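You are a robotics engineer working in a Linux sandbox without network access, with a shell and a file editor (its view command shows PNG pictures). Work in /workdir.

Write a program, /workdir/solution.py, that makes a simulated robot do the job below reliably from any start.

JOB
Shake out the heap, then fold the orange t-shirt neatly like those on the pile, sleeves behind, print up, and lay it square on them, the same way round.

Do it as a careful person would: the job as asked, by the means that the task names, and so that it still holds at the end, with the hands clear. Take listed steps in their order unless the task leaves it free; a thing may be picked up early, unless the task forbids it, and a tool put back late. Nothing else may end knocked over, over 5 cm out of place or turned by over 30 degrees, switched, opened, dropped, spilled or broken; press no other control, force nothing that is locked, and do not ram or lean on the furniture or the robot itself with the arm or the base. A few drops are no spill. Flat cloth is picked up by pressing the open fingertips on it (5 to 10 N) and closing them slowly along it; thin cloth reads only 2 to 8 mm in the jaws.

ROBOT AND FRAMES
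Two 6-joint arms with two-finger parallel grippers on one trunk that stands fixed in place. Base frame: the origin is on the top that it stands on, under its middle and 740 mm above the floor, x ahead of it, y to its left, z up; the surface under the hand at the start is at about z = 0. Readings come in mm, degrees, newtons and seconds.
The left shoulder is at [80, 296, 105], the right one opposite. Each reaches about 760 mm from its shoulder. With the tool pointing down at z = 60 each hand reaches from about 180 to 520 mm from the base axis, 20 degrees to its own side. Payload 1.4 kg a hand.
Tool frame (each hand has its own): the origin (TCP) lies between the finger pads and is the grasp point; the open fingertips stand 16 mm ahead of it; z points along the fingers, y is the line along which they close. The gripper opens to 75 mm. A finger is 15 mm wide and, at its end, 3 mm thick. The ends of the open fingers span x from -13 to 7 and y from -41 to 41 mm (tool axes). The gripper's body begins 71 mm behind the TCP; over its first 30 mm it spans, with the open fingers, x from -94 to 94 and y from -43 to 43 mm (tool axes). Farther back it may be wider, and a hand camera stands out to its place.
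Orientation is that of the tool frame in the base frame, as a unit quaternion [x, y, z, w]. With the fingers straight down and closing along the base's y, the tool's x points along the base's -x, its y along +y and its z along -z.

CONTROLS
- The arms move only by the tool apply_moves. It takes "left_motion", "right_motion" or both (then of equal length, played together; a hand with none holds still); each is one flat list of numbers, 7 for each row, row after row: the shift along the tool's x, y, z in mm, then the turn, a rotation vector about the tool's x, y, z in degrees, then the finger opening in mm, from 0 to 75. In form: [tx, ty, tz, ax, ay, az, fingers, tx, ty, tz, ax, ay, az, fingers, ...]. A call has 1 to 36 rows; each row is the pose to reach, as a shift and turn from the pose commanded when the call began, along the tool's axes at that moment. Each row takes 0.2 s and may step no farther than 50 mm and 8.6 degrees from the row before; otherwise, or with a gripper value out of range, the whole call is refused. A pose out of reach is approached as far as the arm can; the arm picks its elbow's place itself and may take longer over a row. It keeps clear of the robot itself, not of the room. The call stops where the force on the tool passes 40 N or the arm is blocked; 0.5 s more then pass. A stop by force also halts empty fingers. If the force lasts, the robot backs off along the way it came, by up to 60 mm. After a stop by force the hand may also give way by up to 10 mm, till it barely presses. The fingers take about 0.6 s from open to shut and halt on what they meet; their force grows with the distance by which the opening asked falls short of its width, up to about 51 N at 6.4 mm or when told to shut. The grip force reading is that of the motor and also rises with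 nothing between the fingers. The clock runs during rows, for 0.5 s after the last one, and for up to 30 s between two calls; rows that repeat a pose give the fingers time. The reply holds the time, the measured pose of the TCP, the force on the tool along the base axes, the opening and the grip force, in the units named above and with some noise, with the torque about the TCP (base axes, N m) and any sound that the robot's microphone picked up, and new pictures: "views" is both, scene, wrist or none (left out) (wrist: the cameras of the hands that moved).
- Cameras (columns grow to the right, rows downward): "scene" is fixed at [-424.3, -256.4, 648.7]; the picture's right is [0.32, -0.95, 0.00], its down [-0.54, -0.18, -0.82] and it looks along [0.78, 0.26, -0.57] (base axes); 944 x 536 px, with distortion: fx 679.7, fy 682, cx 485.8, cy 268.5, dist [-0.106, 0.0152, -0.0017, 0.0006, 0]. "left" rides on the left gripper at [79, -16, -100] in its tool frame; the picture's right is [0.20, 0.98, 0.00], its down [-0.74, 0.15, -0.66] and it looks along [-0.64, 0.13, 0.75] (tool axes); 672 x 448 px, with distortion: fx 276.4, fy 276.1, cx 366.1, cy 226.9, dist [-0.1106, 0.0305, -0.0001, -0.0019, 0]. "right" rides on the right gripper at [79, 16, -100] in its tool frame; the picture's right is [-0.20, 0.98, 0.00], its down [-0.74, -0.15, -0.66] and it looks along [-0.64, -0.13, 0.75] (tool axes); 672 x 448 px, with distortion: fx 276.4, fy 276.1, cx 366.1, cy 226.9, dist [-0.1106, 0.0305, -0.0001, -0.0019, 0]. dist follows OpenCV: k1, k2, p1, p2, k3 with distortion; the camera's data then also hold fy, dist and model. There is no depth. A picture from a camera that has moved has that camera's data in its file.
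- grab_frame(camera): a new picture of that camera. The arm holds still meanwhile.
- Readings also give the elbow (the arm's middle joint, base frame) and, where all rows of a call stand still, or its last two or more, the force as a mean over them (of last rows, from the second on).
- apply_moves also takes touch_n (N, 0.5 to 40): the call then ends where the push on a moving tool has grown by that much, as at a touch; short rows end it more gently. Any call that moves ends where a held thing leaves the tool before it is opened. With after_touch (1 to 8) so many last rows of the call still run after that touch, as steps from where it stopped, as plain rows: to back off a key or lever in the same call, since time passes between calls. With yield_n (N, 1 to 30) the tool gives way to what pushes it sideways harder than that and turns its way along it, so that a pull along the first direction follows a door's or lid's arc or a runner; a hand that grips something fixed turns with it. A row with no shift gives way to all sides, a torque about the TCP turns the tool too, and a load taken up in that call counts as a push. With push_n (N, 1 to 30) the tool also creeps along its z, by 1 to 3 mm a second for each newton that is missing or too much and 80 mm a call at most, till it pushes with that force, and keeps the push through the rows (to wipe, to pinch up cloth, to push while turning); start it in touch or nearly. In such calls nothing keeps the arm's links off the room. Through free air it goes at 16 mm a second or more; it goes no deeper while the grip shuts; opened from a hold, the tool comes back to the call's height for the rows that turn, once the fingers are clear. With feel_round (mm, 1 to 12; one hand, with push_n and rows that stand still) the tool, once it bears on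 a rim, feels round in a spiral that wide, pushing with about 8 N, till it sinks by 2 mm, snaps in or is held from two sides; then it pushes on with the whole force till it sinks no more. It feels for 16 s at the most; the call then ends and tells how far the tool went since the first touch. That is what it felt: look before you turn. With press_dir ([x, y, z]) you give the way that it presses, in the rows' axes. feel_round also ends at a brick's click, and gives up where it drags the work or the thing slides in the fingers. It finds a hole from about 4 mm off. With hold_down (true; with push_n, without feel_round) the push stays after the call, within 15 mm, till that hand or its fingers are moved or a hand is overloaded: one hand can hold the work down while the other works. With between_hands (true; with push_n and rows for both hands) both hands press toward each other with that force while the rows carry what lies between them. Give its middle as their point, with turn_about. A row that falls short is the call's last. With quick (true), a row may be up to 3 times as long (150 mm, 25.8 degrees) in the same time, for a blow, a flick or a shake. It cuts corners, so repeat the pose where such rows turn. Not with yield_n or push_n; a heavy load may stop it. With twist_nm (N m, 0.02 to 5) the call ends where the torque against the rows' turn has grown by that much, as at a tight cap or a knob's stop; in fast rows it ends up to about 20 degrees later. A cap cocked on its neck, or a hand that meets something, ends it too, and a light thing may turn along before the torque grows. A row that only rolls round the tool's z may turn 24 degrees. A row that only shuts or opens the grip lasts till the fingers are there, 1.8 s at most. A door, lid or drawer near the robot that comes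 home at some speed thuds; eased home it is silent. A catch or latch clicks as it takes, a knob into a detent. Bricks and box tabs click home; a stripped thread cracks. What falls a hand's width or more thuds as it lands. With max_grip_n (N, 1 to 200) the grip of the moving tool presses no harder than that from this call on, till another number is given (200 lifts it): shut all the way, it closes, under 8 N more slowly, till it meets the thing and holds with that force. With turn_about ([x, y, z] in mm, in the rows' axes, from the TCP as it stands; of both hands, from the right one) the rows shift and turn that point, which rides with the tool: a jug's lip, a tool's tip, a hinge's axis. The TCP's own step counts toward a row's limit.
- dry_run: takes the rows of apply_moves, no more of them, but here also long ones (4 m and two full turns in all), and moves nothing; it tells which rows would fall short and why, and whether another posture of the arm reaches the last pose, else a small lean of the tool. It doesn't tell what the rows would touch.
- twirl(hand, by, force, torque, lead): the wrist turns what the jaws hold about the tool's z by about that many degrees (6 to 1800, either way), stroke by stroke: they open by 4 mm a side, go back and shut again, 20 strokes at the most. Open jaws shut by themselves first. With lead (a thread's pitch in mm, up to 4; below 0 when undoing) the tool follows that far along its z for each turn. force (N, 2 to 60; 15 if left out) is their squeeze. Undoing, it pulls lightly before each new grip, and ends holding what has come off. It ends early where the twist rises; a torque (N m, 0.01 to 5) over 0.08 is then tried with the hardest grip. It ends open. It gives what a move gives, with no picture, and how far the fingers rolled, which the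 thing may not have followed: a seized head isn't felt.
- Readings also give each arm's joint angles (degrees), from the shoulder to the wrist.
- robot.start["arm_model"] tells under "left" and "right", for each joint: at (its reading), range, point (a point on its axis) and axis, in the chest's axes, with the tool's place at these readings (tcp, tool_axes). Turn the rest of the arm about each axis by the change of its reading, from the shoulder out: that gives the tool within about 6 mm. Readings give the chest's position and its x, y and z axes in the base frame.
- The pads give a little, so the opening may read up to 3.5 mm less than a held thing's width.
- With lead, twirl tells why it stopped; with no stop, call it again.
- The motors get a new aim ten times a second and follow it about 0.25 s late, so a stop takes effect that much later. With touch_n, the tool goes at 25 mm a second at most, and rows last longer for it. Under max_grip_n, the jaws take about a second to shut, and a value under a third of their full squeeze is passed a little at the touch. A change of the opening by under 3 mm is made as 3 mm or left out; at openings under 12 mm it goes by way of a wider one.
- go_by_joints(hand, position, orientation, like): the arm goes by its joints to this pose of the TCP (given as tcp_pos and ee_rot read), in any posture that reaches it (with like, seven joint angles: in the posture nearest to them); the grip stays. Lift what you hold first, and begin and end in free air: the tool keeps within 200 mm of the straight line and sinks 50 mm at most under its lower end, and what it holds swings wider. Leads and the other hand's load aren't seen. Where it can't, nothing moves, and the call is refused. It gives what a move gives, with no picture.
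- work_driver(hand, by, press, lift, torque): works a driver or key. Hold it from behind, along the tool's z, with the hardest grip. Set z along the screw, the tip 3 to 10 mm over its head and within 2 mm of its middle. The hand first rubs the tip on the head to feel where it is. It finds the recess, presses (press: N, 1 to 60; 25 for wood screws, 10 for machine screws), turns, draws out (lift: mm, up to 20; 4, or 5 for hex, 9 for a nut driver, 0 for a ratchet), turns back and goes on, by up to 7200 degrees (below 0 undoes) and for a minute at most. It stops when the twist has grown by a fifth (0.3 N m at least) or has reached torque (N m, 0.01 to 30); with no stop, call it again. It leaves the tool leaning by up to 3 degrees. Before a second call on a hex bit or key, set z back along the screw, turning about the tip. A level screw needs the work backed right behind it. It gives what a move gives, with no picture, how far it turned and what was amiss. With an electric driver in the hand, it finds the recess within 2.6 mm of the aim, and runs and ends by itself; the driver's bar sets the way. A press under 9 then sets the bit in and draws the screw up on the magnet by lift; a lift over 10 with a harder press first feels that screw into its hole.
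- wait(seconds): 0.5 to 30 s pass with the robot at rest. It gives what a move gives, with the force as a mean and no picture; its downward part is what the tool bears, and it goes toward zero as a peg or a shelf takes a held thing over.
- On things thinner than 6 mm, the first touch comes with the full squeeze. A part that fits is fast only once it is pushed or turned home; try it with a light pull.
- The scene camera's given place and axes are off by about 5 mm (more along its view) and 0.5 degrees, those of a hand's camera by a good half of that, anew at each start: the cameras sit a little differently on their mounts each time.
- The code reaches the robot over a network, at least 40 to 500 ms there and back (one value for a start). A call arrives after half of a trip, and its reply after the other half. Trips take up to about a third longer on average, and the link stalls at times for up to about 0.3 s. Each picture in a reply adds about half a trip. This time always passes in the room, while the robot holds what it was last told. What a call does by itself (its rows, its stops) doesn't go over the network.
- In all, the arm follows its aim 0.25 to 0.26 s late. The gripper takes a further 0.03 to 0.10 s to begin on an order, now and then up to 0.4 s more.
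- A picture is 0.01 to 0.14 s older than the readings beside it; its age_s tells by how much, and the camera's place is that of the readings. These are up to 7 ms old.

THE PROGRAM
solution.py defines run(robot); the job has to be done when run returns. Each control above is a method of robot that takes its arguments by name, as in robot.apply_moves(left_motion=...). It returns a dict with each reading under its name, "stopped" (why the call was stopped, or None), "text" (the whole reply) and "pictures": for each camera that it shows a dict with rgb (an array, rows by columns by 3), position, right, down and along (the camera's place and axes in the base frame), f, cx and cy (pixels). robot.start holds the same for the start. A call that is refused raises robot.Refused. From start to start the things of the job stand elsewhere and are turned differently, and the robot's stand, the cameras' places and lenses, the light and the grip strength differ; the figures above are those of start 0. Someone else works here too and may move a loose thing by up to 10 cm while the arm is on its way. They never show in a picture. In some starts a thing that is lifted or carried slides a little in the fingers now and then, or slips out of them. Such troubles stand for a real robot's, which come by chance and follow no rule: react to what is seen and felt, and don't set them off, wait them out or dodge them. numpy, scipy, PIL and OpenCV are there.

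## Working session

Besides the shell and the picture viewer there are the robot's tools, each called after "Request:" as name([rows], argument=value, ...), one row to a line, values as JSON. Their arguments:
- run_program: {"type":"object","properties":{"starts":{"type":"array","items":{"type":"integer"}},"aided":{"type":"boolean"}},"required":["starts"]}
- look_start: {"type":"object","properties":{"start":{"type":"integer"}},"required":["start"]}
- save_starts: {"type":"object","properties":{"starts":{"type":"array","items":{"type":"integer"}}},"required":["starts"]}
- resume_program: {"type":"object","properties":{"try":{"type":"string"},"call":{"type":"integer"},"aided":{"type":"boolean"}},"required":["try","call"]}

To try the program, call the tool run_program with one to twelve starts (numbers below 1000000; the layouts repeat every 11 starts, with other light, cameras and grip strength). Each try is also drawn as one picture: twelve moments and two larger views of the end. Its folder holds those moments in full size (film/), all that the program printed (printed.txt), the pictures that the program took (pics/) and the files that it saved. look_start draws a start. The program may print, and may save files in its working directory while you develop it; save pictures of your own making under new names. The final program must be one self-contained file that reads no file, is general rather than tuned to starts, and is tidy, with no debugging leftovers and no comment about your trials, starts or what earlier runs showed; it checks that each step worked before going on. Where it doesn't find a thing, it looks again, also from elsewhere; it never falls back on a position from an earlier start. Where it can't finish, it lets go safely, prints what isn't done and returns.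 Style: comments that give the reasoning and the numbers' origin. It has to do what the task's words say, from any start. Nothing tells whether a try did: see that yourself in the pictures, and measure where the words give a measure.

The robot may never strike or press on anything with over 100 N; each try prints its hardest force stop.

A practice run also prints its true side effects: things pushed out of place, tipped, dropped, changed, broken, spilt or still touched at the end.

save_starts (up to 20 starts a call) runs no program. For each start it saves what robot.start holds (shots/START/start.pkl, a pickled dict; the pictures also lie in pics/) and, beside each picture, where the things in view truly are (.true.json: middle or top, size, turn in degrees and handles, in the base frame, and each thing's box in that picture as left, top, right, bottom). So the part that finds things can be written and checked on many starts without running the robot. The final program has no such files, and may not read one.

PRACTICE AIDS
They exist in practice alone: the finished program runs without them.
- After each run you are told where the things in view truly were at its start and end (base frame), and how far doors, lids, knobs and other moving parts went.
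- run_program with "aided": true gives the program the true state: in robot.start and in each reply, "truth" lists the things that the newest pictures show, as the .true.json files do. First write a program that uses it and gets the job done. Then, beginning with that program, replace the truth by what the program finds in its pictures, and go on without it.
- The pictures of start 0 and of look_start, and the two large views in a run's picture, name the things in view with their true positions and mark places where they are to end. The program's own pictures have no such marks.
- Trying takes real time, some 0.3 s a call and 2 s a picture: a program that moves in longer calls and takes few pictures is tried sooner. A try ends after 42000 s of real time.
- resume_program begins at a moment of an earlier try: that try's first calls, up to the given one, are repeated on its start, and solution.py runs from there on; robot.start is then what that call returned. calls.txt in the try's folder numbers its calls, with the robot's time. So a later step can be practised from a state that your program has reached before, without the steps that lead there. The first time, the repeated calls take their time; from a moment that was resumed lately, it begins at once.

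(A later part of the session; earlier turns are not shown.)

```bash
cd /workdir; cat src/c_look.py; sed -n 1,200p src/d_hands.py
```

```text
# ---------------------------------------------------------------- the shirt from above

TABLE = Grid((-40, 470), (-480, 480), 2.0)

# The shirt's top edge from shoulder to shoulder, measured on it lying flat: mm along and across.
YOKE = np.array([[np.interp(abs(b), [0, 30, 50, 58, 115], [-15, -11, 0, -8, -38]), b] for b in range(-105, 106, 7)])


def biggest(mask):
    labels, count = ndimage.label(mask)
    return labels == 1 + np.bincount(labels.ravel())[1:].argmax() if count else mask


def left_of(u):
    """The direction a quarter turn to the left."""
    return np.asarray(u)[..., ::-1] * [-1.0, 1.0]


def redness(picture, points):
    """About 0 on wood and 1 on the orange cloth; NaN where the picture can't tell."""
    logs = picture.sample(picture.logs(), points)
    tint = blur(chroma(logs), 0.7) - picture.wood
    # The cloth exceeds the wood by 0.35 in log(R/G) and 0.22 in log(G/B); clipped red leaves the second.
    score = np.where(logs[..., 0] < np.log(246), tint[..., 0] / 0.35, np.maximum(tint[..., 0] / 0.35, tint[..., 1] / 0.22))
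    grey = (tint.sum(-1) < -0.22) & ~morph(tint.sum(-1) < -0.6, cv2.MORPH_DILATE, 3)        # the robot, or a wall
    grey = morph(morph(grey, cv2.MORPH_OPEN, 2), cv2.MORPH_DILATE, 1)
    return np.where((picture.sample(picture.free, points) > 0) & ~grey, score, np.nan)


def blueness(picture, points):
    """Over 0.5 on the pile's top, which exceeds the wood by 0.75 in log(B/R); the robot and the walls reach 0.5."""
    logs = picture.sample(picture.logs(), points)
    excess = (picture.wood - blur(chroma(logs), 0.7)).sum(-1) + 0.15 * (logs[..., 2] > np.log(250))
    return np.where(picture.sample(picture.free, points) > 0, excess - 0.08, np.nan)


class Sight:
    """A shirt's outline, put together from several pictures, as if it all lay at the height z."""

    def __init__(self, pictures, room, z=3.0, grid=TABLE, colour=redness):
        self.grid, self.pictures, self.z = grid, pictures, z
        x, y = grid.xy[..., 0], grid.xy[..., 1]
        # Raised cloth hides table behind it, so a spot is cloth only if no camera sees wood there.
        scores = np.array([colour(p, grid.at(z)) for p in pictures])
        score = np.fmin.reduce(scores)
        nearest = ndimage.distance_transform_edt(np.isnan(score), return_distances=False, return_indices=True)
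        on_table = (x < room.far + 5) & (y < room.left + 15) & (y > room.right - 15)
        cloth = morph((score[tuple(nearest)] > 0.5) & on_table, cv2.MORPH_OPEN, 1)
        self.mask = ndimage.binary_fill_holes(biggest(morph(cloth, cv2.MORPH_CLOSE, 2)))
        self.area = self.mask.sum() * grid.cell ** 2
        if self.area < 4000:
            raise Trouble("the %s is not to be seen on the table" % ("orange shirt" if colour is redness else "pile"))
        self.centre = grid.xy[self.mask].mean(0)
        contour = max(cv2.findContours(self.mask.astype(np.uint8), cv2.RETR_EXTERNAL, cv2.CHAIN_APPROX_NONE)[0], key=len)
        self.outline = grid.to_xy(contour[:, 0, ::-1])
        # Seen only from more than 45 degrees aside, a raised edge seems as far out of its place as it is high.
        steep = [np.linalg.norm(self.outline - p.place[:2], axis=1) < p.place[2] - z for p in pictures]
        self.unseen = self.outline[~(np.isfinite(scores[:, contour[:, 0, 1], contour[:, 0, 0]]) & steep).any(0)]
        self.depth = grid.cell * (ndimage.distance_transform_edt(self.mask) - ndimage.distance_transform_edt(~self.mask))

    def inward(self, point, radius=35.0):
        """The way into the cloth from a point on its outline."""
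        near = self.mask & (np.linalg.norm(self.grid.xy - point, axis=-1) < radius)
        return unit(self.grid.xy[near].mean(0) - point) if near.any() else unit(self.centre - point)

    def farthest(self, way):
        return self.outline[(self.outline @ way).argmax()]

    def fill(self, points):
        """The share of cloth within 30 mm: a half on a straight edge, a quarter at a square corner."""
        patch = disc(30 / self.grid.cell).astype(np.float32)
        return self.grid.read(cv2.filter2D(self.mask.astype(np.float32), -1, patch / patch.sum()), np.asarray(points))

    def corner(self, merit):
        """The point of the outline with the best merit (mm); a square corner gets 25 mm more than an edge."""
        return self.outline[(merit - 100 * self.fill(self.outline)).argmax()]

    def ends(self):
        """The two points of the outline that lie farthest apart, the one to the left first."""
        some = self.outline[::2]
        i, j = np.unravel_index(np.linalg.norm(some[:, None] - some, axis=-1).argmax(), (len(some),) * 2)
        return (some[i], some[j]) if some[i][1] > some[j][1] else (some[j], some[i])

    def border(self, start, way):
        """Where the cloth ends for good, going from this point in this direction."""
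        ray = start + np.arange(0, 400.0)[:, None] * way
        on = np.flatnonzero(self.grid.read(self.depth, ray) > 0)
        if not len(on):
            raise Trouble("the cloth is not where it should be")
        return ray[on[-1]]

    def misfit(self, points):
        """The mean distance of rows of points from the outline; no point counts for more than 12 mm."""
        return np.minimum(np.abs(self.grid.read(self.depth, points)), 12).mean(-1)

    def yoke(self, toward, shape=YOKE):
        """The middle between the collar's tips, the way that the collar points, and the misfit."""
        best = np.array([*self.farthest(toward), heading(toward)])
        for reach_mm, reach_deg in ((84, 20), (8, 4)):
            poses = best + np.array(list(itertools.product(*[np.linspace(-r, r, n) for r, n in (
                (reach_mm, 29), (reach_mm, 29), (reach_deg, 9))])))
            along = direction(poses[:, 2]).T[:, None]
            misfit = self.misfit(poses[:, None, :2] + shape[:, :1] * along + shape[:, 1:] * left_of(along))
            best = poses[misfit.argmin()]
        return best[:2], direction(best[2]), misfit.min()

    def hem(self):
        """The best straight end with two square corners: its middle, outward way, width and misfit."""
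        best = (None, None, 0.0, 12.0)
        for u in direction(np.arange(0, 360, 2)).T:
            a, b = self.outline @ u, self.outline @ left_of(u)
            edge = np.median(a[a > a.max() - 16])
            flanks = b[(a < edge - 25) & (a > edge - 70)]
            if len(flanks) and 190 < np.ptp(flanks) < 305:
                low, high = np.median(flanks[flanks < flanks.min() + 16]), np.median(flanks[flanks > flanks.max() - 16])
                shape = [(edge, t) for t in np.linspace(low + 20, high - 20, 14)]
                shape += [(edge - t, side) for t in (22, 36, 50, 64) for side in (low, high)]
                misfit = self.misfit(np.array(shape) @ [u, left_of(u)])
                if misfit < best[3]:
                    best = (edge * u + (low + high) / 2 * left_of(u), u, high - low, misfit)
        return best

    def emblem(self):
        """The middle and the area of the print, which is about three times as bright in blue as the cloth."""
        points, pale = self.grid.at(self.z), []
        for p in self.pictures:
            blue, seen = p.sample(p.logs()[..., 2], points), self.mask & (p.sample(p.free, points) > 0)
            if seen.sum() > 500:
                pale.append(np.where(seen, blue - np.median(blue[seen]) > 0.62, np.nan))
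        seen = np.isfinite(pale)
        share = np.nansum(pale, 0) / np.maximum(seen.sum(0), 1)
        blob = ndimage.binary_fill_holes(biggest(morph((share > 0.4) & (self.depth > 6), cv2.MORPH_OPEN, 2)))
        return (self.grid.xy[blob].mean(0) if blob.any() else None), blob.sum() * self.grid.cell ** 2


class Box:
    """The smallest rectangle round a folded shirt; `up` is that side's way which is nearest to the given one."""

    def __init__(self, sight, up=None):
        xy = sight.grid.xy[sight.mask]

        def bounds(u):
            return np.percentile(xy @ np.array([u, left_of(u)]).T, [1, 99], axis=0)

        ways = direction((0 if up is None else heading(up)) + np.arange(-45, 45, 1.0)).T
        self.up = min(ways, key=lambda u: np.prod(np.ptp(bounds(u), axis=0)))
        if up is None:
            # The shoulders slope, so the outline stays farthest from the corners at the collar's end.
            ways = direction(heading(self.up) + np.arange(0, 360, 90)).T
            self.up = min(ways, key=lambda u: sum(sight.grid.read(sight.depth, np.array(
                [[bounds(u)[1, 0], b] for b in bounds(u)[:, 1]]) @ [u, left_of(u)])))
        low, high = bounds(self.up)
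        self.centre, self.size = (low + high) / 2 @ [self.up, left_of(self.up)], (high - low) / 0.98 + 3
        self.fill = sight.area / np.prod(self.size)

    def corners(self):
        return self.centre + np.array([[-1, -1], [-1, 1], [1, 1], [1, -1]]) * self.size / 2 @ [self.up, left_of(self.up)]


def table_ends(pictures, grid, axis):
    """The coordinates along this axis at which most pictures show a straight edge, or none shows wood.

    Colour alone won't do, since wooden furniture may stand next to the table."""
    points, steps, foreign, seen = grid.at(0), 0, 0, 10
    for p in pictures:
        logs = p.sample(p.logs(), points)
        pile = morph(morph(blueness(p, points) > 0.6, cv2.MORPH_OPEN, 5), cv2.MORPH_DILATE, 8)
        clear = (p.sample(p.free, points) > 0) & ~pile
        clear = np.roll(clear, 2, axis) & np.roll(clear, -2, axis)
        step = np.abs(np.roll(logs, 2, axis) - np.roll(logs, -2, axis)).max(-1) > 0.12
        steps, seen = steps + (clear & step).sum(1 - axis), seen + clear.sum(1 - axis)
        foreign = foreign + (clear & ~bare_wood(p, grid)[1] & (logs[..., 0] < np.log(250))).sum(1 - axis)
    return grid.xy[..., axis].mean(1 - axis)[(steps > 0.66 * seen) | (foreign > 0.85 * seen) | (seen < 25)]


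def measure_room(pictures, room):
    """Sets the room's bounds at the table's first edges beyond the arms; an edge is felt 4 mm before its middle."""
    x = table_ends(pictures, Grid((300, 600), (-400, 400), 3.0), 0)
    room.far = x[x > 340].min(initial=600) + 4
    y = table_ends(pictures, Grid((130, room.far - 12), (-900, 900), 3.0), 1)
    room.left, room.right = y[y > 380].min(initial=900) + 4, y[y < -380].max(initial=-900) - 4


# ---------------------------------------------------------------- handling cloth

# Joint postures; the arms mirror each other, so one list does for both.
SURVEY = np.array([7.0, -20, 97, 83, 46, 102])      # camera 440 mm over the table's middle, looking down
PARKED = np.array([-2.0, -30, 100, 82, 90, 0])      # out of the other arm's way
LIFTED = np.array([-2.0, -35, 70, 70, 90, 0])       # and out of its view, should it have to look across
LOOKOUTS = np.array([[22.0, -8, 92, 84, 90, -60], [-5, -14, 102, 64, 90, 50]])      # the wrist rolled either way

SCOOP_TILT = 40.0       # as flat as the hand can lie before its body meets the table


class Hands(Mover):
    """Looks at cloth, pinches it, and carries it."""

    def __init__(self, robot):
        super().__init__(robot)
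        self.wood = {}              # the table's colour, by camera
        self.eyes = HANDS           # the hands whose cameras are of use
        self.lead = "right"         # the hand on the side where the table is longer, and the pile can wait

    def settle_in(self):
        """Looks over the table from several postures, to learn its colour, its ends and the arms' errors."""
        pictures = [self.picture(camera, data) for camera, data in self.robot.start["pictures"].items()]
        for q in (*LOOKOUTS, SURVEY):
            self.go(dict.fromkeys(HANDS, q), {"hold": HANDS, "rows": 2})
            pictures += [self.picture(h) for h in HANDS]
        pictures.append(self.picture("scene"))
        for camera in (*HANDS, "scene"):
            own = [p for p in pictures if (p.hand or "scene") == camera]
            self.wood[camera] = wood_colour(own)
            for p in own:
                p.wood = self.wood[camera]
        glare = {h: np.mean([(p.rgb[..., 0] > 250)[p.free > 0].mean() for p in pictures if p.hand == h]) for h in HANDS}
        self.eyes = [h for h in HANDS if glare[h] < max(0.55, min(glare.values()) + 0.01)]
        if calibrate(pictures, self.arms) < 50:
            raise Trouble("the cameras show too little of the table to guide the hands")
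        measure_room(pictures, self.room)
        self.lead = "left" if self.room.left > -self.room.right else "right"
        log('calib', self.room.far, self.room.left, self.room.right, glare, self.eyes); save_state(self, pictures)  #D
        return [p for p in pictures if p.hand in (*self.eyes, None)]

    def picture(self, camera, data=None):
        data = data or self.grab(camera)
        hand = camera if camera in HANDS else None
        p = Picture(data, hand, self.joints(hand) if hand else None)
        if hand:
            tcp, axes, _ = self.arms[hand].true_pose(p.q)
            p.place, p.axes = self.arms[hand].lens(tcp[0], axes[0])
        balls = [self.arms[h].balls(self.joints(h))[:9 if h == hand else None] for h in HANDS]
        p.free, p.wood = unhidden(p, np.vstack(balls + [self.room.fixed[:4]])), self.wood.get(camera)
        return p

    def grab(self, camera):
        reply = self.robot.grab_frame(camera=camera)
        self.reply = {**self.reply, **reply}
        return reply["pictures"][camera]

    def go(self, *steps, **options):
        """A move that is to run to its end.

        Where the robot won't follow, the rest is planned more cautiously, and at last as a single step."""
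        why = self.move(*steps, **options)
        for self.room.caution, direct in ((8.0, False), (20.0, True)):
            if why == "out of reach":
                self.anchor()
                rest = [{key: value for step in self.unplayed for key, value in step.items()}] if direct else self.unplayed
                why = self.move(*rest, **options)
        self.room.caution = 0.0
        if why:
            raise Trouble("a move was cut short: " + why)

    def press(self, *steps):
        """A gentle move against the table. A brief jolt may stop it there; it is then taken up once more."""
        if self.move(*steps):
            self.anchor()
            self.go(*self.unplayed)

    def natural(self, h, xy, z, yaw=None):
        """An easy pose at this place: leaning away from the arm's base the more the higher it is.

        With `yaw` the hand rolls, as far as it can, to close square to that heading."""
        outward = heading(np.asarray(xy) - self.arms[h].base)
        roll = 0.0 if yaw is None else np.clip(outward - yaw, -108, 108)
        return xyz(xy, z), tool(outward, np.interp(z, [80, 380, 540], [0, 50, 85])) @ turn([0, 0, roll])

    def yaw(self, h):
        """The hand's heading, square to its closing line, counted on from the arm's own without a wrap."""
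        arm = self.arms[h]
        outward = heading(arm.tip()[:2] - arm.base)
        return outward + wrap(heading(arm.orientation()[:, 1]) - 90 - outward)

    def travel(self, goal, grip):
        """Takes empty hands to these postures: together, or one after the other where that keeps them apart."""
        def crowding(steps):
            q, worst = {h: self.arms[h].q for h in HANDS}, 0.0
            for step in steps:
                path = {h: np.linspace(q[h], step.get(h, q[h]), 12) for h in HANDS}
                read = {h: self.arms[h].read_pose(path[h])[2] for h in HANDS}
                worst += sum(self.arms[h].crowding(path[h], self.arms[h].true_pose(path[h])[2], read[h], read[OTHER[h]]).max(1).sum()
                             for h in HANDS)
                q = {**q, **step}
            return worst + 20 * len(steps)

        orders = [[goal]] + [[{h: goal[h]}, goal] for h in goal] + [[{OTHER[h]: PARKED}, {h: goal[h]}, goal] for h in goal]
        self.go(*[{**step, "grip": grip} for step in min(orders, key=crowding)])

    def look_at(self, target, height=340.0, offset=(0, 0)):
        """A picture of the target from about so high over it, and so far to the side."""
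        h = max(self.eyes, key=lambda h: SIDE[h] * target[1])
        arm = self.arms[h]
        lens_at = arm.lens_at + arm.mount_shift
        ray = turn(arm.mount_turn) @ arm.lens_axes @ unit([0, -0.42, 1.0])      # clear of the hand's own fingers

        def task(tcp, axes):
            place = tcp + axes @ lens_at
            return np.hstack([300 * (axes @ ray - unit(target - place)), (place - target - xyz(offset, height)) * [0.3, 0.3, 0.5]])

        outward = heading(target[:2] - arm.base)
        idle = LIFTED if SIDE[h] * target[1] < -150 else PARKED
        found = [self.solve({h: task}, {h: np.array([-SIDE[h] * outward, -20, 100, 80, 90, roll]), OTHER[h]: idle})
                 for roll in (-90, 0, 90)]
        self.travel(min(found, key=lambda f: f[1])[0], OPEN)
        self.robot.wait(seconds=0.5)
        return self.picture(h)

    def survey(self, z=3.0):
        """The shirt as both hands see it from above, with further looks at what is hidden from there."""
        self.travel(dict.fromkeys(HANDS, SURVEY), OPEN)
        self.robot.wait(seconds=0.5)
        pictures = [self.picture(h) for h in self.eyes]
        if len(pictures) == 1:
            pictures.append(self.look_at(xyz((260, -80 * SIDE[self.eyes[0]]), 0), 400))
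        for _ in range(2):
            sight = Sight(pictures, self.room, z)
            hidden = sight.unseen[sight.unseen[:, 0] > 90]          # nearer than that, no hand can pinch anyway
            if len(hidden) < 8:
                break
            spot = hidden[np.linalg.norm(hidden - sight.centre, axis=1).argmin()]
            pictures.append(self.look_at(xyz(spot, 0)))
        self.anchor()
        return Sight(pictures, self.room, z)

    def inspect(self, spot, z, colour):
        """A close look from above, from more sides where a part of the outline is hidden."""
        pictures = []
        for offset in ((45, 20), (-50, -20), (0, 60)):
            pictures.append(self.look_at(xyz(spot, z), 340, offset))
            grid = Grid((spot[0] - 260, spot[0] + 260), (spot[1] - 260, spot[1] + 260), 2.0)
            sight = Sight(pictures, self.room, z, grid, colour)
            if len(pictures) > 1 and len(sight.unseen) < 25 and np.linalg.norm(sight.centre - spot) < 70:
                break
            spot = sight.centre
        self.anchor()
        return sight

    def search(self, guess, z, colour):
        """Yields close looks at what has this colour: first at the guessed place, then all along the table."""
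        places = [np.array([230.0, y]) for y in np.linspace(self.room.right + 190, self.room.left - 190, 4)]
        for spot in [guess] + sorted(places, key=lambda place: abs(place[1] - guess[1])):
            try:
                yield self.inspect(spot, z, colour)
            except Trouble:
                self.anchor()

    def find_shirt(self):
        try:
            return self.survey()
        except Trouble:
            self.anchor()
        for sight in self.search(np.array([230.0, 560 * SIDE[self.lead]]), 10, redness):
            return sight
        raise Trouble("the orange shirt is not to be seen on the table")

    def pinch_postures(self, grasps, turning=0.0):
        """The best postures for {hand: (spot, heading along which it closes)}, and their cost.

        Of a hand's two ways round, that one is preferred which leaves room for `turning` afterwards."""
        choices, parked = [], dict.fromkeys(HANDS, PARKED)
        for h, (spot, closing) in grasps.items():
            yaw = heading(spot - self.arms[h].base)
            # Each hand is first placed alone, leaning away from the other, so that they meet from their own sides.
            away = unit(spot - np.mean([s for s, _ in grasps.values()], 0))
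            lean = turn(15 * np.cross([0, 0, 1], xyz(away, 0)))
            choices.append([(h, reach(xyz(spot, 0), tool(yaw + roll), (1.5, 0.2, 0.4)),
                             self.solve({h: reach(xyz(spot, 0), lean @ tool(yaw + roll))},
                                        {**parked, h: np.array([-SIDE[h] * yaw, 5, 115, 50, 90, np.clip(SIDE[h] * roll, -110, 110)])})[0][h],
                             0.01 * (yaw + roll + turning + 35 * SIDE[h]) ** 2)
                            for roll in wrap(closing + np.array([90, 270]) - yaw) if abs(roll) < 130])
        found = []
        for choice in itertools.product(*choices):
            q, cost = self.solve({h: task for h, task, _, _ in choice}, {**parked, **{h: seed for h, _, seed, _ in choice}})
            found.append((cost + sum(twist for _, _, _, twist in choice), q, cost))
        return min(found, key=lambda f: f[0])[1:]

    def plan(self, path):
        """The worst cost and the postures along a path of {hand: (tip, axes, firmness)}, with each hand either way round."""
        options, parked = [], dict.fromkeys(HANDS, PARKED)
        for h, (tip, axes, _) in path[0].items():
```

```bash
cd /workdir; sed -n 200,400p src/d_hands.py
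```

```text
        for h, (tip, axes, _) in path[0].items():
            outward, own = heading(tip[:2] - self.arms[h].base), []
            # Each hand is first placed alone, leaning away from the other, so that they meet from their own sides.
            away = unit(xyz(tip - path[0].get(OTHER[h], path[0][h])[0], 0))
            lean = turn(30 * np.cross([0, 0, 1], away))
            for flip in (turn([0, 0, 0]), turn([0, 0, 180])):
                roll = wrap(heading((axes @ flip)[:, 1]) - 90 - outward)
                if abs(roll) < 140:
                    seed = np.array([-SIDE[h] * outward, 5, 115, 50, 90, np.clip(SIDE[h] * roll, -110, 110)])
                    own.append((h, flip, self.solve({h: reach(tip, lean @ axes @ flip)}, {**parked, h: seed})[0][h]))
            options.append(own)
        found = []
        for choice in itertools.product(*options):
            tasks = [{h: reach(step[h][0], step[h][1] @ flip, step[h][2]) for h, flip, _ in choice} for step in path]
            solved = [self.solve(tasks[0], {**parked, **{h: seed for h, _, seed in choice}})]
            for task in tasks[1:]:
                solved.append(self.solve(task, solved[-1][0]))
            # Hands this close together have many poor ways of wedging, so each posture is also tried from the next.
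            for k in reversed(range(len(path) - 1)):
                solved[k] = min(solved[k], self.solve(tasks[k], solved[k + 1][0]), key=lambda f: f[1])
            found.append((max(cost for _, cost in solved), [q for q, _ in solved]))
            log('  plan', [round(cost) for _, cost in solved])  #D
        return min(found, key=lambda f: f[0], default=(np.inf, None))

    def approach(self, hands, q, z, grip):
        """Brings the empty hands to the height z over these postures; two hands come in from farther apart."""
        above = self.postures({h: self.raised(h, z, q[h]) for h in hands}, q)
        tips = {h: self.arms[h].tip(above[h]) for h in hands}
        apart = {h: 45 * unit(tips[h] - tips.get(OTHER[h], tips[h])) + [0, 0, 25] for h in hands}
        self.travel(self.postures({h: (tips[h] + apart[h], self.arms[h].orientation(above[h])) for h in hands}, above), grip)
        self.go({**{h: above[h] for h in hands}, "straight": True})

    def follow(self, hands, postures, pace):
        self.go(*[{**{h: q[h] for h in hands}, "straight": True} for q in postures], pace=pace)

    def raised(self, h, z, q=None):
        """The hand's pose with its fingertips at another height."""
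        arm = self.arms[h]
        return xyz(arm.tip(q), z), arm.orientation(q)

    def shut(self, hands, poses, opening):
        """Closes the jaws in a second, while the hands follow poses(share closed, extra depth)."""
        # Rows that only shut the grip wait for the fingers, so the push is varied a little from row to row.
        # Cloth that slips along a closing finger is reported as lost, which ends the call: then go on closing.
        for _ in range(4):
            done = 1 - max(self.arms[h].grip for h in hands) / opening
            shares = [share for share in (0.17, 0.34, 0.51, 0.68, 1.0) if share > done + 0.05 or share == 1]
            rows = [{**poses(share, 2.5 * (k % 2)), "grip": opening * (1 - share)} for k, share in enumerate(shares, 1)]
            if not self.move(poses(done, 0), *rows, {**poses(1, 0), "rows": 2}):
                return
        raise Trouble("the fingers could not close on the cloth")

    def pinch(self, grasps, opening=40.0, hover=60.0, turning=0.0, floor=0.0):
        """Presses the open fingertips on the cloth with 7 N (the arm gives 1 mm a newton) and closes them."""
        q, cost = self.pinch_postures(grasps, turning)
        if cost > 900:
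            raise Trouble("the hands can't get at the cloth there")
        self.travel(self.postures({h: self.raised(h, floor + hover, q[h]) for h in grasps}, q), opening)
        self.press({**{h: self.raised(h, floor + 14, q[h]) for h in grasps}, "pace": 0.6},
                   {**{h: self.raised(h, floor - 4, q[h]) for h in grasps}, "rows": 2})
        level = {h: self.arms[h].tip(self.joints(h))[2] for h in grasps}
        log('level', level)  #D
        self.shut(grasps, lambda share, more: {h: self.raised(h, level[h] - 7 - more, q[h]) for h in grasps}, opening)
        if not all(self.holds(h) for h in grasps):
            self.release(list(grasps))
            raise Missed("a pinch took no cloth")

    def scoop(self, edges, onward, bite, opening, floor=0.0):
        """Takes folded edges {hand: (spot, way in)}: the lower finger slides under and the upper one comes down.

        Returns the postures for `onward`, the path that is to follow."""
        def pose(h, axes, depth, z, gap):
            across = axes[:, 1] * np.sign(axes[2, 1])             # from the lower finger to the upper one
            return xyz(edges[h][0] + depth * edges[h][1], z) + (gap / 2 + 2) * across, axes

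        cost, postures = self.plan([{h: (*pose(h, tilted(-inward, SCOOP_TILT), depth, floor, gap), (1.0, 0.5, 0.6)) for h, (_, inward) in edges.items()}
                                    for depth, gap in ((-14, opening), (bite, 0))] + onward)
        if cost > 900:
            raise Trouble("the hands can't get at the folded shirt")
        hands, axes = list(edges), {h: self.arms[h].orientation(postures[0][h]) for h in edges}

        def poses(depth, z, gap):
            return {h: pose(h, axes[h], depth, z[h] if isinstance(z, dict) else z, gap) for h in hands}

        self.approach(hands, postures[0], floor + 85, opening)
        self.press({**poses(-14, floor + 12, opening), "pace": 0.6}, {**poses(-14, floor - 3, opening), "rows": 2})
        level = {h: self.arms[h].tip(self.joints(h))[2] - pose(h, axes[h], 0, 0, opening)[0][2] for h in hands}
        log('level', level)  #D
        self.press({**poses(bite - 6, {h: level[h] - 4 for h in hands}, opening), "rows": 4})
        self.shut(hands, lambda share, more: poses(bite - 6 * (1 - share), {h: level[h] - 3 - more for h in hands}, opening * (1 - share)), opening)
        if not all(self.holds(h, 3.0) for h in hands):         # four layers and more read over 3.5 mm
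            self.withdraw(hands, 45.0)
            raise Missed("the fingers did not get round all layers")
        return postures[2:]

    def withdraw(self, hands, opening=26.0):
        """Lets go of a scooped edge: the fingers come out along themselves, and only then rise."""
        poses = {h: (self.arms[h].tip(), self.arms[h].orientation()) for h in hands}
        self.go(*[{**{h: (tip - back * xyz(unit(axes[:2, 2]), 0) + [0, 0, rise], axes) for h, (tip, axes) in poses.items()},
                   "grip": opening, "rows": 3} for back, rise in ((0, 7), (38, 16), (48, 90))])

    def holds(self, h, least=0.7):
        """Empty jaws read 0, and one doubled layer reads 2 mm."""
        return self.reply[h + "_opening"] > least

    def check_hold(self, hands):
        for h in hands:
            if not self.holds(h):
                raise Trouble("the %s hand holds no cloth" % h)

    def release(self, hands, opening=30.0, away=(0, 0), height=70.0):
        tips = {h: self.arms[h].tip() for h in hands}
        self.go({**{h: self.raised(h, tips[h][2] + 7) for h in hands}, "grip": opening, "rows": 3},
                {**{h: (xyz(tips[h][:2] + away, tips[h][2] + height), self.arms[h].orientation()) for h in hands}, "pace": 0.7})

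    def shake(self, hands, times=2, drop=100.0):
        top = {h: self.arms[h].q for h in hands}
        low = self.postures({h: self.raised(h, self.arms[h].tip()[2] - drop) for h in hands},
                            {h: self.arms[h].q for h in HANDS})
        self.go(*[{h: low[h] for h in hands}, top] * times, {**top, "rows": 2}, quick=True)

    def hoist(self, h, goal):
        """Lifts the shirt till it hangs free over the goal. The hand goes round its base, and rises early on a long way."""
        arm = self.arms[h]
        *here, z = arm.tip()
        ways = np.array([here, goal]) - arm.base
        polar, steps = np.array([[np.linalg.norm(way), heading(way)] for way in ways]), []
        for share in np.linspace(0, 1, 5):
            radius, bearing = (1 - share) * polar[0] + share * polar[1]
            spot = np.minimum(arm.base + radius * direction(bearing), [self.room.far - 70, np.inf])
            risen = share * max(1.0, np.linalg.norm(ways[1] - ways[0]) / 300)
            steps.append({h: self.natural(h, spot, max(z, np.interp(risen, [0, 0.5, 1], [130, 350, 510])))})
        self.go(*steps)
        self.check_hold([h])

    def trail(self, h, x=255.0):
        """Lets the shirt hang from one hand, shakes it, and trails it out along the table."""
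        self.hoist(h, (x, 0))
        self.shake([h])
        self.check_hold([h])
        self.go(*[{h: self.natural(h, (x, SIDE[h] * y), z)} for y, z in ((-170, 410), (30, 170), (215, 20))])
        self.check_hold([h])
        self.release([h])


class Line:
    """The stretch of cloth between the two hands; they turn with it, so that it isn't twisted."""

    def __init__(self, hands):
        self.hands = hands
        left, right = (hands.arms[h].tip()[:2] for h in HANDS)
        self.centre, self.span = (left + right) / 2, np.linalg.norm(left - right)
        self.heading = 90 + wrap(heading(left - right) - 90)
        self.skew = {h: hands.yaw(h) - self.heading for h in HANDS}

    def at(self, centre, z, along=90.0, span=None):
        half = (span or self.span) / 2 * direction(along)
        return {h: self.hands.natural(h, np.asarray(centre) + SIDE[h] * half, z, along + self.skew[h]) for h in HANDS}

    def hang(self, x, z, longest):
        """Lifts the line, turns it parallel to the wall, and draws it taut."""
        hands, goal = self.hands, np.array([x, 0.0])
        self.span = min(self.span, longest) - 20
        hands.go({h: hands.raised(h, 45) for h in HANDS},
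                 self.at(0.7 * self.centre + 0.3 * goal, 0.55 * z, 0.7 * self.heading + 27), self.at(goal, z))
        hands.check_hold(HANDS)
        hands.move(self.at(goal, z, span=longest), touch_n=4.0)
        self.span = np.linalg.norm(np.subtract(*[hands.arms[h].tip(hands.joints(h)) for h in HANDS])) - 4
        hands.go(self.at(goal, z))
        hands.check_hold(HANDS)

    def lay(self, path, y=0.0, fling=False):
        """Takes the line through these points (x, z and maybe a heading) and lets go.

        It pauses for the swing at the first. Or it flings: 0.4 s to the first, which swings the cloth's end out
        ahead, and 0.4 s to the second, which sets that end down a quarter of a swing later."""
        steps = [self.at((x, y), *rest) for x, *rest in path]
        if fling:
            self.hands.go(*[{**step, "rows": 2} for step in steps[:2]], *[{**step, "pace": 0.7 / 3} for step in steps[2:]], quick=True)
        else:
            self.hands.go(steps[0], {**steps[0], "rows": 2}, *steps[1:], pace=0.7)
        self.hands.check_hold(HANDS)
        self.hands.release(HANDS)
```

```bash
cd /workdir; cat src/e_spread.py
```

```text
# ---------------------------------------------------------------- shaking out

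# The shirt, measured lying flat (mm): its body's width, and from the collar's tips to the print's middle.
BODY, PRINT_DOWN = 280.0, 126.0
PATIENCE = 1800.0           # seconds after which the shirt is not taken up again: some eighty handlings


class Flat:
    """What is seen of the hem, and of the yoke at the other end if the shirt lies open."""

    def __init__(self, sight):
        self.sight = sight
        self.hem, self.down, width, misfit = sight.hem()
        # A hem with a corner folded in is narrower; so are many other edges, and it has to fit better.
        self.hem_misfit = misfit + 1.4 * (width < 232)
        self.open = self.face_up = False
        if sight.area < 72000:
            return
        # The whole print covers 4000 mm2; a pleat may hide much of it.
        (emblem, area), found = sight.emblem(), []
        ways = direction(heading(Box(sight, direction(0)).up) + np.arange(0, 360, 90)).T
        # A flat yoke fits to 2 or 3 mm and a crumpled one to 4 or more; without a hem across from it, it must fit well.
        for down, limit in [(way, 2.6) for way in ways] + [(self.down, 3.2 if area > 500 else 3.7)] * int(misfit < 4.6):
            for side in (1, -1):            # either shoulder may be tucked under
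                top, up, off = sight.yoke(-down, YOKE[side * YOKE[:, 1] <= 70])
                hem = sight.border(sight.centre, down)
                if off < limit and (top - hem) @ up > 270 and (area <= 500 or np.linalg.norm(top - PRINT_DOWN * up - emblem) < 45):
                    found.append((off - limit, top, up, hem, down))
        if found:
            _, self.top, self.up, self.hem, self.down = min(found, key=lambda f: f[0])
            self.open, self.face_up = True, area > 500
            log('  flat: yoke %.1f print %.0f up %s length %.0f' % (_, area, self.face_up, (self.top - self.hem) @ self.up))  #D

    def at_shoulder(self, across):
        """A place to pinch on the shoulder, so far to the left of the collar's middle, if the cloth reaches there."""
        start, out = self.top - 100 * self.up, np.sign(across) * left_of(self.up)
        room = (self.sight.border(start, out) - start) @ out - 14
        return self.sight.border(start + min(abs(across), room) * out, self.up) - 20 * self.up

    def at_hem(self, across):
        """A place to pinch on the hem, so far to the same side, as measured from that side's edge."""
        out = -np.sign(across) * left_of(self.down)
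        edge = self.sight.border(self.hem - 50 * self.down, out)
        return self.sight.border(edge - (BODY / 2 - abs(across)) * out, self.down) - 18 * self.down


class Spreader(Hands):
    """Gets from a heap to a shirt that lies flat and print up."""

    bite = 17.0         # how far from the outline a corner is pinched

    def best_grasps(self, grasps, turning=0.0):
        """The grasps, with either hand turned a little where it can't otherwise get there."""
        found = []
        for turns in sorted(itertools.product((0, 35, -35), repeat=len(grasps)), key=np.count_nonzero):
            tried = {h: (spot, closing + t) for (h, (spot, closing)), t in zip(grasps.items(), turns)}
            found.append((self.pinch_postures(tried, turning)[1] + 50 * np.count_nonzero(turns), tried))
            if found[-1][0] < 150:
                break
        return min(found, key=lambda f: f[0])

    def within_reach(self, spot):
        """The nearest place that is clear of the mast and of the wall."""
        return np.array([np.clip(spot[0], 100, self.room.far - 42), spot[1]])

    def corner_grasp(self, sight, corner):
        way = sight.inward(corner)
        return self.within_reach(corner + self.bite * way), heading(way) + 90

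    def pair(self, grasps):
        return dict(zip(HANDS, sorted(grasps, key=lambda g: -g[0][1])))

    def floor(self, spot):
        """The height of what lies under the cloth here; None where that changes too near for a pinch."""
        return 0.0

    def take(self, sight, point):
        """Pinches the shirt at the outline's point nearest to this one that a hand can get at. Returns that hand."""
        for corner in [point] + sorted(sight.outline[::12], key=lambda p: np.linalg.norm(p - point)):
            spot, closing = self.corner_grasp(sight, corner)
            if self.floor(spot) is None or sight.grid.read(sight.depth, spot[None]) < 4:
                continue
            for h in sorted(HANDS, key=lambda h: -SIDE[h] * spot[1]):
                cost, grasp = self.best_grasps({h: (spot, closing)})
                if cost < 200:
                    show(sight, 'take', [spot], spy=self.robot)  #D
                    self.pinch(grasp, hover=90, floor=self.floor(spot))
                    return h
        raise Trouble("no hand can get at the shirt")

    def spread_by(self, sight, pairs, lengthwise):
        """Draws the shirt taut by the first pair of corners within reach, and lays it down with the rest trailing.

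        If they prove no farther apart than the hem's, it is laid `lengthwise` if that is wanted. Returns how it was laid."""
        grasps = min((self.best_grasps(self.pair([self.corner_grasp(sight, c) for c in corners])) for corners in pairs),
                     key=lambda f: max(f[0], 300))[1]
        show(sight, 'spread', [g[0] for g in grasps.values()], spy=self.robot)  #D
        self.pinch(grasps, opening=38)
        line = Line(self)
        line.hang(290, 370, 445)
        log('span', line.span)  #D
        if lengthwise and 215 < line.span < BODY + 8:
            self.go(line.at((280, 0), 400))
            self.lay_lengthwise(line)
            return "lengthwise"
        x, far = np.interp(line.span, [260, 440], [135, 185]), self.room.far - 50       # a long line has to clear the arms' feet
        line.lay([(far, 370), (far, 300), (x + 10, 90), (x, 14)])
        return "spread"

    def hang_by_hem(self, flat):
        """The same face stays up if the left hand takes the first grasp; that is wanted if it is the print's."""
        grasps = [(self.within_reach(flat.at_hem(across)), heading(flat.down)) for across in (-118, 118)]
        found = [self.best_grasps(dict(zip(HANDS, order))) + (order is grasps,) for order in (grasps, grasps[::-1])
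                 if order[0][0][1] > order[1][0][1] - 120]
        grasps = min(found, key=lambda f: f[0] + 400 * (flat.open and f[2] != flat.face_up))[1]
        show(flat.sight, 'hem', [g[0] for g in grasps.values()], spy=self.robot)  #D
        self.pinch(grasps, opening=36)
        line = Line(self)
        line.hang(280, 400, BODY + 5)
        log('span', line.span)  #D
        return line

    def lay_lengthwise(self, line):
        """Shakes the shirt as it hangs by one end, and lays it away from the robot.

        It is longer than the table is deep, so a pleat below the print takes up the rest."""
        self.shake(HANDS, 1)
        length, near, far = 365.0, 122.0, self.room.far - 62
        back = (length - 5 - (far - near)) / 2          # the pleat is three layers thick
        turn_at = near + 0.6 * length
        line.lay([(near, length), (near + 60, length - 60), (turn_at, 0.4 * length),
                  (turn_at - back, 0.4 * length - back), (far, 10)])

    def side_grasps(self, flat, at_shoulder, at_hem):
        """The cost, the grasps and the turn for hanging the shirt by a line along it, so far from its middle."""
        side = SIDE[self.lead]
        closing, turning = heading(flat.up) + 90, wrap(90 * side - heading(flat.up))
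        grasps = {self.lead: (self.within_reach(flat.at_shoulder(side * at_shoulder)), closing),
                  OTHER[self.lead]: (self.within_reach(flat.at_hem(side * at_hem)), closing)}
        return *self.best_grasps(grasps, turning), turning

    def lay_crosswise(self, flat, at_shoulder, at_hem):
        """Hangs the shirt by a line along it, and lays it down turned over.

        It is laid away from the robot with its collar to the leading hand's side, and what lay beyond the line ends on top."""
        side, (_, grasps, turning) = SIDE[self.lead], self.side_grasps(flat, at_shoulder, at_hem)
        show(flat.sight, 'side%d' % at_shoulder, [g[0] for g in grasps.values()], [flat.top + YOKE @ [flat.up, left_of(flat.up)]], spy=self.robot); log('cost', _)  #D
        self.pinch(grasps, opening=34, turning=turning)
        line, depth = Line(self), BODY / 2 + at_shoulder
        line.hang(320, depth + 100, 362)
        log('span', line.span)  #D
        self.shake(HANDS, 1, 60)
        # The lower sleeve hangs 70 mm below the body and has to land nearer to the robot than a hand can come at
        # that height, or the body is laid on it. So it is flung there, and then the hem's end comes in as well.
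        line.lay([(147, depth + 72, 90 + 9 * side), (148, depth + 2, 90 - 4 * side), (self.room.far - 67, 10)], -8 * side, fling=True)

    def trailing_corners(self, sight, done):
        """The pairs of corners to go on with, the better one first.

        They are those on the wall's side. Where only one trails after a spread, or a sleeve does,
        the other is an end of the spread line."""
        x, y = sight.outline.T
        ends = [sight.corner(side * y - 1000 * (x > x.min() + 110)) for side in (1, -1)]
        start = max(x.max() - 130, max(ends[0][0], ends[1][0]) + 35 if done[-1] == "spread" else 0)
        if x.max() < start + 25:
            return []
        corners = [sight.corner(sight.outline @ unit([1.2, side]) - 1000 * (x < start)) for side in (1, -1)]
        gap, tip = np.linalg.norm(corners[0] - corners[1]), max(corners, key=lambda corner: corner[0])
        # A trailing sleeve leaves a notch at the armpit; the hem's end has none.
        trailing = sight.outline[x > start].astype(np.float32)
        notch = max(cv2.pointPolygonTest(cv2.convexHull(trailing), tuple(map(float, p)), True) for p in trailing)
        log('  notch %.0f gap %.0f' % (notch, gap), 100 * sight.fill(corners))  #D
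        hem_like = 235 < gap < 310 and notch < 17 and abs(corners[0][0] - corners[1][0]) < 95 and tip[0] - np.mean(ends, 0)[0] > 100
        if hem_like or np.ptp(x) > 255 and gap > 150:
            return [corners]
        # A hem's corner hangs nearer to the other one than to the collar. A sleeve's, which is 205 mm from the
        # collar's farther tip, goes better with the other sleeve; but that guess is not made twice running.
        sleeve = 190 < gap < 216 and done.count("spread") % 2 == 1
        return [[tip, end] for end in sorted(ends, key=lambda end: np.linalg.norm(end - tip), reverse=bool(sleeve))]

    def shake_out(self):
        """Hanging from any point, a shirt's lowest point is a corner; held by two corners it shows others.

        That leads from corner to corner to the hem, by which the whole shirt can be laid flat."""
        done, tail = [], None           # the steps since the shirt last hung from one hand, and the side it trailed to
        while self.reply["time"] < PATIENCE:
            sight = self.find_shirt()
            ends, last = sight.ends(), done[-1] if done else None
            length = np.linalg.norm(ends[0] - ends[1])
            lengthwise, hopeful = done[-2:] != ["lengthwise"] * 2, last != "failed" and len(done) < 10
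            if time.time() - T0 > LIMIT: raise SystemError('wall limit')  #D
            try:
                flat = Flat(sight)
                log('  after', last, 'hem %.1f area %.0f ends %.0f' % (flat.hem_misfit, sight.area, length))  #D
                # Only these two ways of laying leave the side that is to be taken free of folds.
                final = flat.face_up and last in ("lengthwise", "crosswise")
                across = (96, 88) if final else (128, 128)
                ready = flat.open and self.side_grasps(flat, *across)[0] < 600
                if ready and final:
                    return flat
                if last == "trail":
                    pairs = [ends] if length > (385 if len(done) == 1 else 340) else []
                else:
                    pairs = self.trailing_corners(sight, done) if done and hopeful and done.count("spread") < 6 else []
                if ready and last != "failed" and done.count("crosswise") < 4:
                    self.lay_crosswise(flat, *across)
                    done.append("crosswise")
                elif flat.hem_misfit < (3.6 if last in (None, "trail") else 4.6) and sight.area > 50000 and lengthwise and hopeful:
                    self.lay_lengthwise(self.hang_by_hem(flat))
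                    done.append("lengthwise")
                elif pairs:
                    done.append(self.spread_by(sight, pairs, lengthwise))
                else:
                    merit = SIDE[tail] * sight.outline[:, 1] if last == "trail" else np.linalg.norm(sight.outline - sight.centre, axis=1)
                    h = self.take(sight, sight.corner(merit))
                    self.trail(h)
                    done, tail = done + ["trail"] if last == "trail" else ["trail"], OTHER[h]
                self.bite = Spreader.bite
            except Missed:
                log('MISSED')  #D
                self.bite += 9
                if self.bite > 40:
                    done, self.bite = ["failed"], Spreader.bite
            except Trouble:
                log('TROUBLE', traceback.format_exc().splitlines()[-1])  #D
                tail = self.put_down()
                done = ["trail"] if tail else ["failed"]
        raise Trouble("the shirt could not be laid flat")

    def put_down(self):
        """Lays down whatever the hands still hold. Returns the side to which it trails from one hand, if it does."""
        self.anchor()
        holding = [h for h in HANDS if self.arms[h].grip == 0 and self.holds(h)]
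        idle = [h for h in HANDS if h not in holding]
        if idle:
            self.move({**{h: self.raised(h, max(self.arms[h].tip()[2], 80)) for h in idle}, "grip": 30.0})
        if len(holding) == 1:
            self.move({idle[0]: PARKED, "grip": OPEN})
            try:
                self.trail(holding[0])
                return idle[0]
            except Trouble:
                self.anchor()
        if holding:
            self.move({h: self.natural(h, (240, SIDE[h] * 130), 70) for h in holding})
            self.release(holding)
        return None
```

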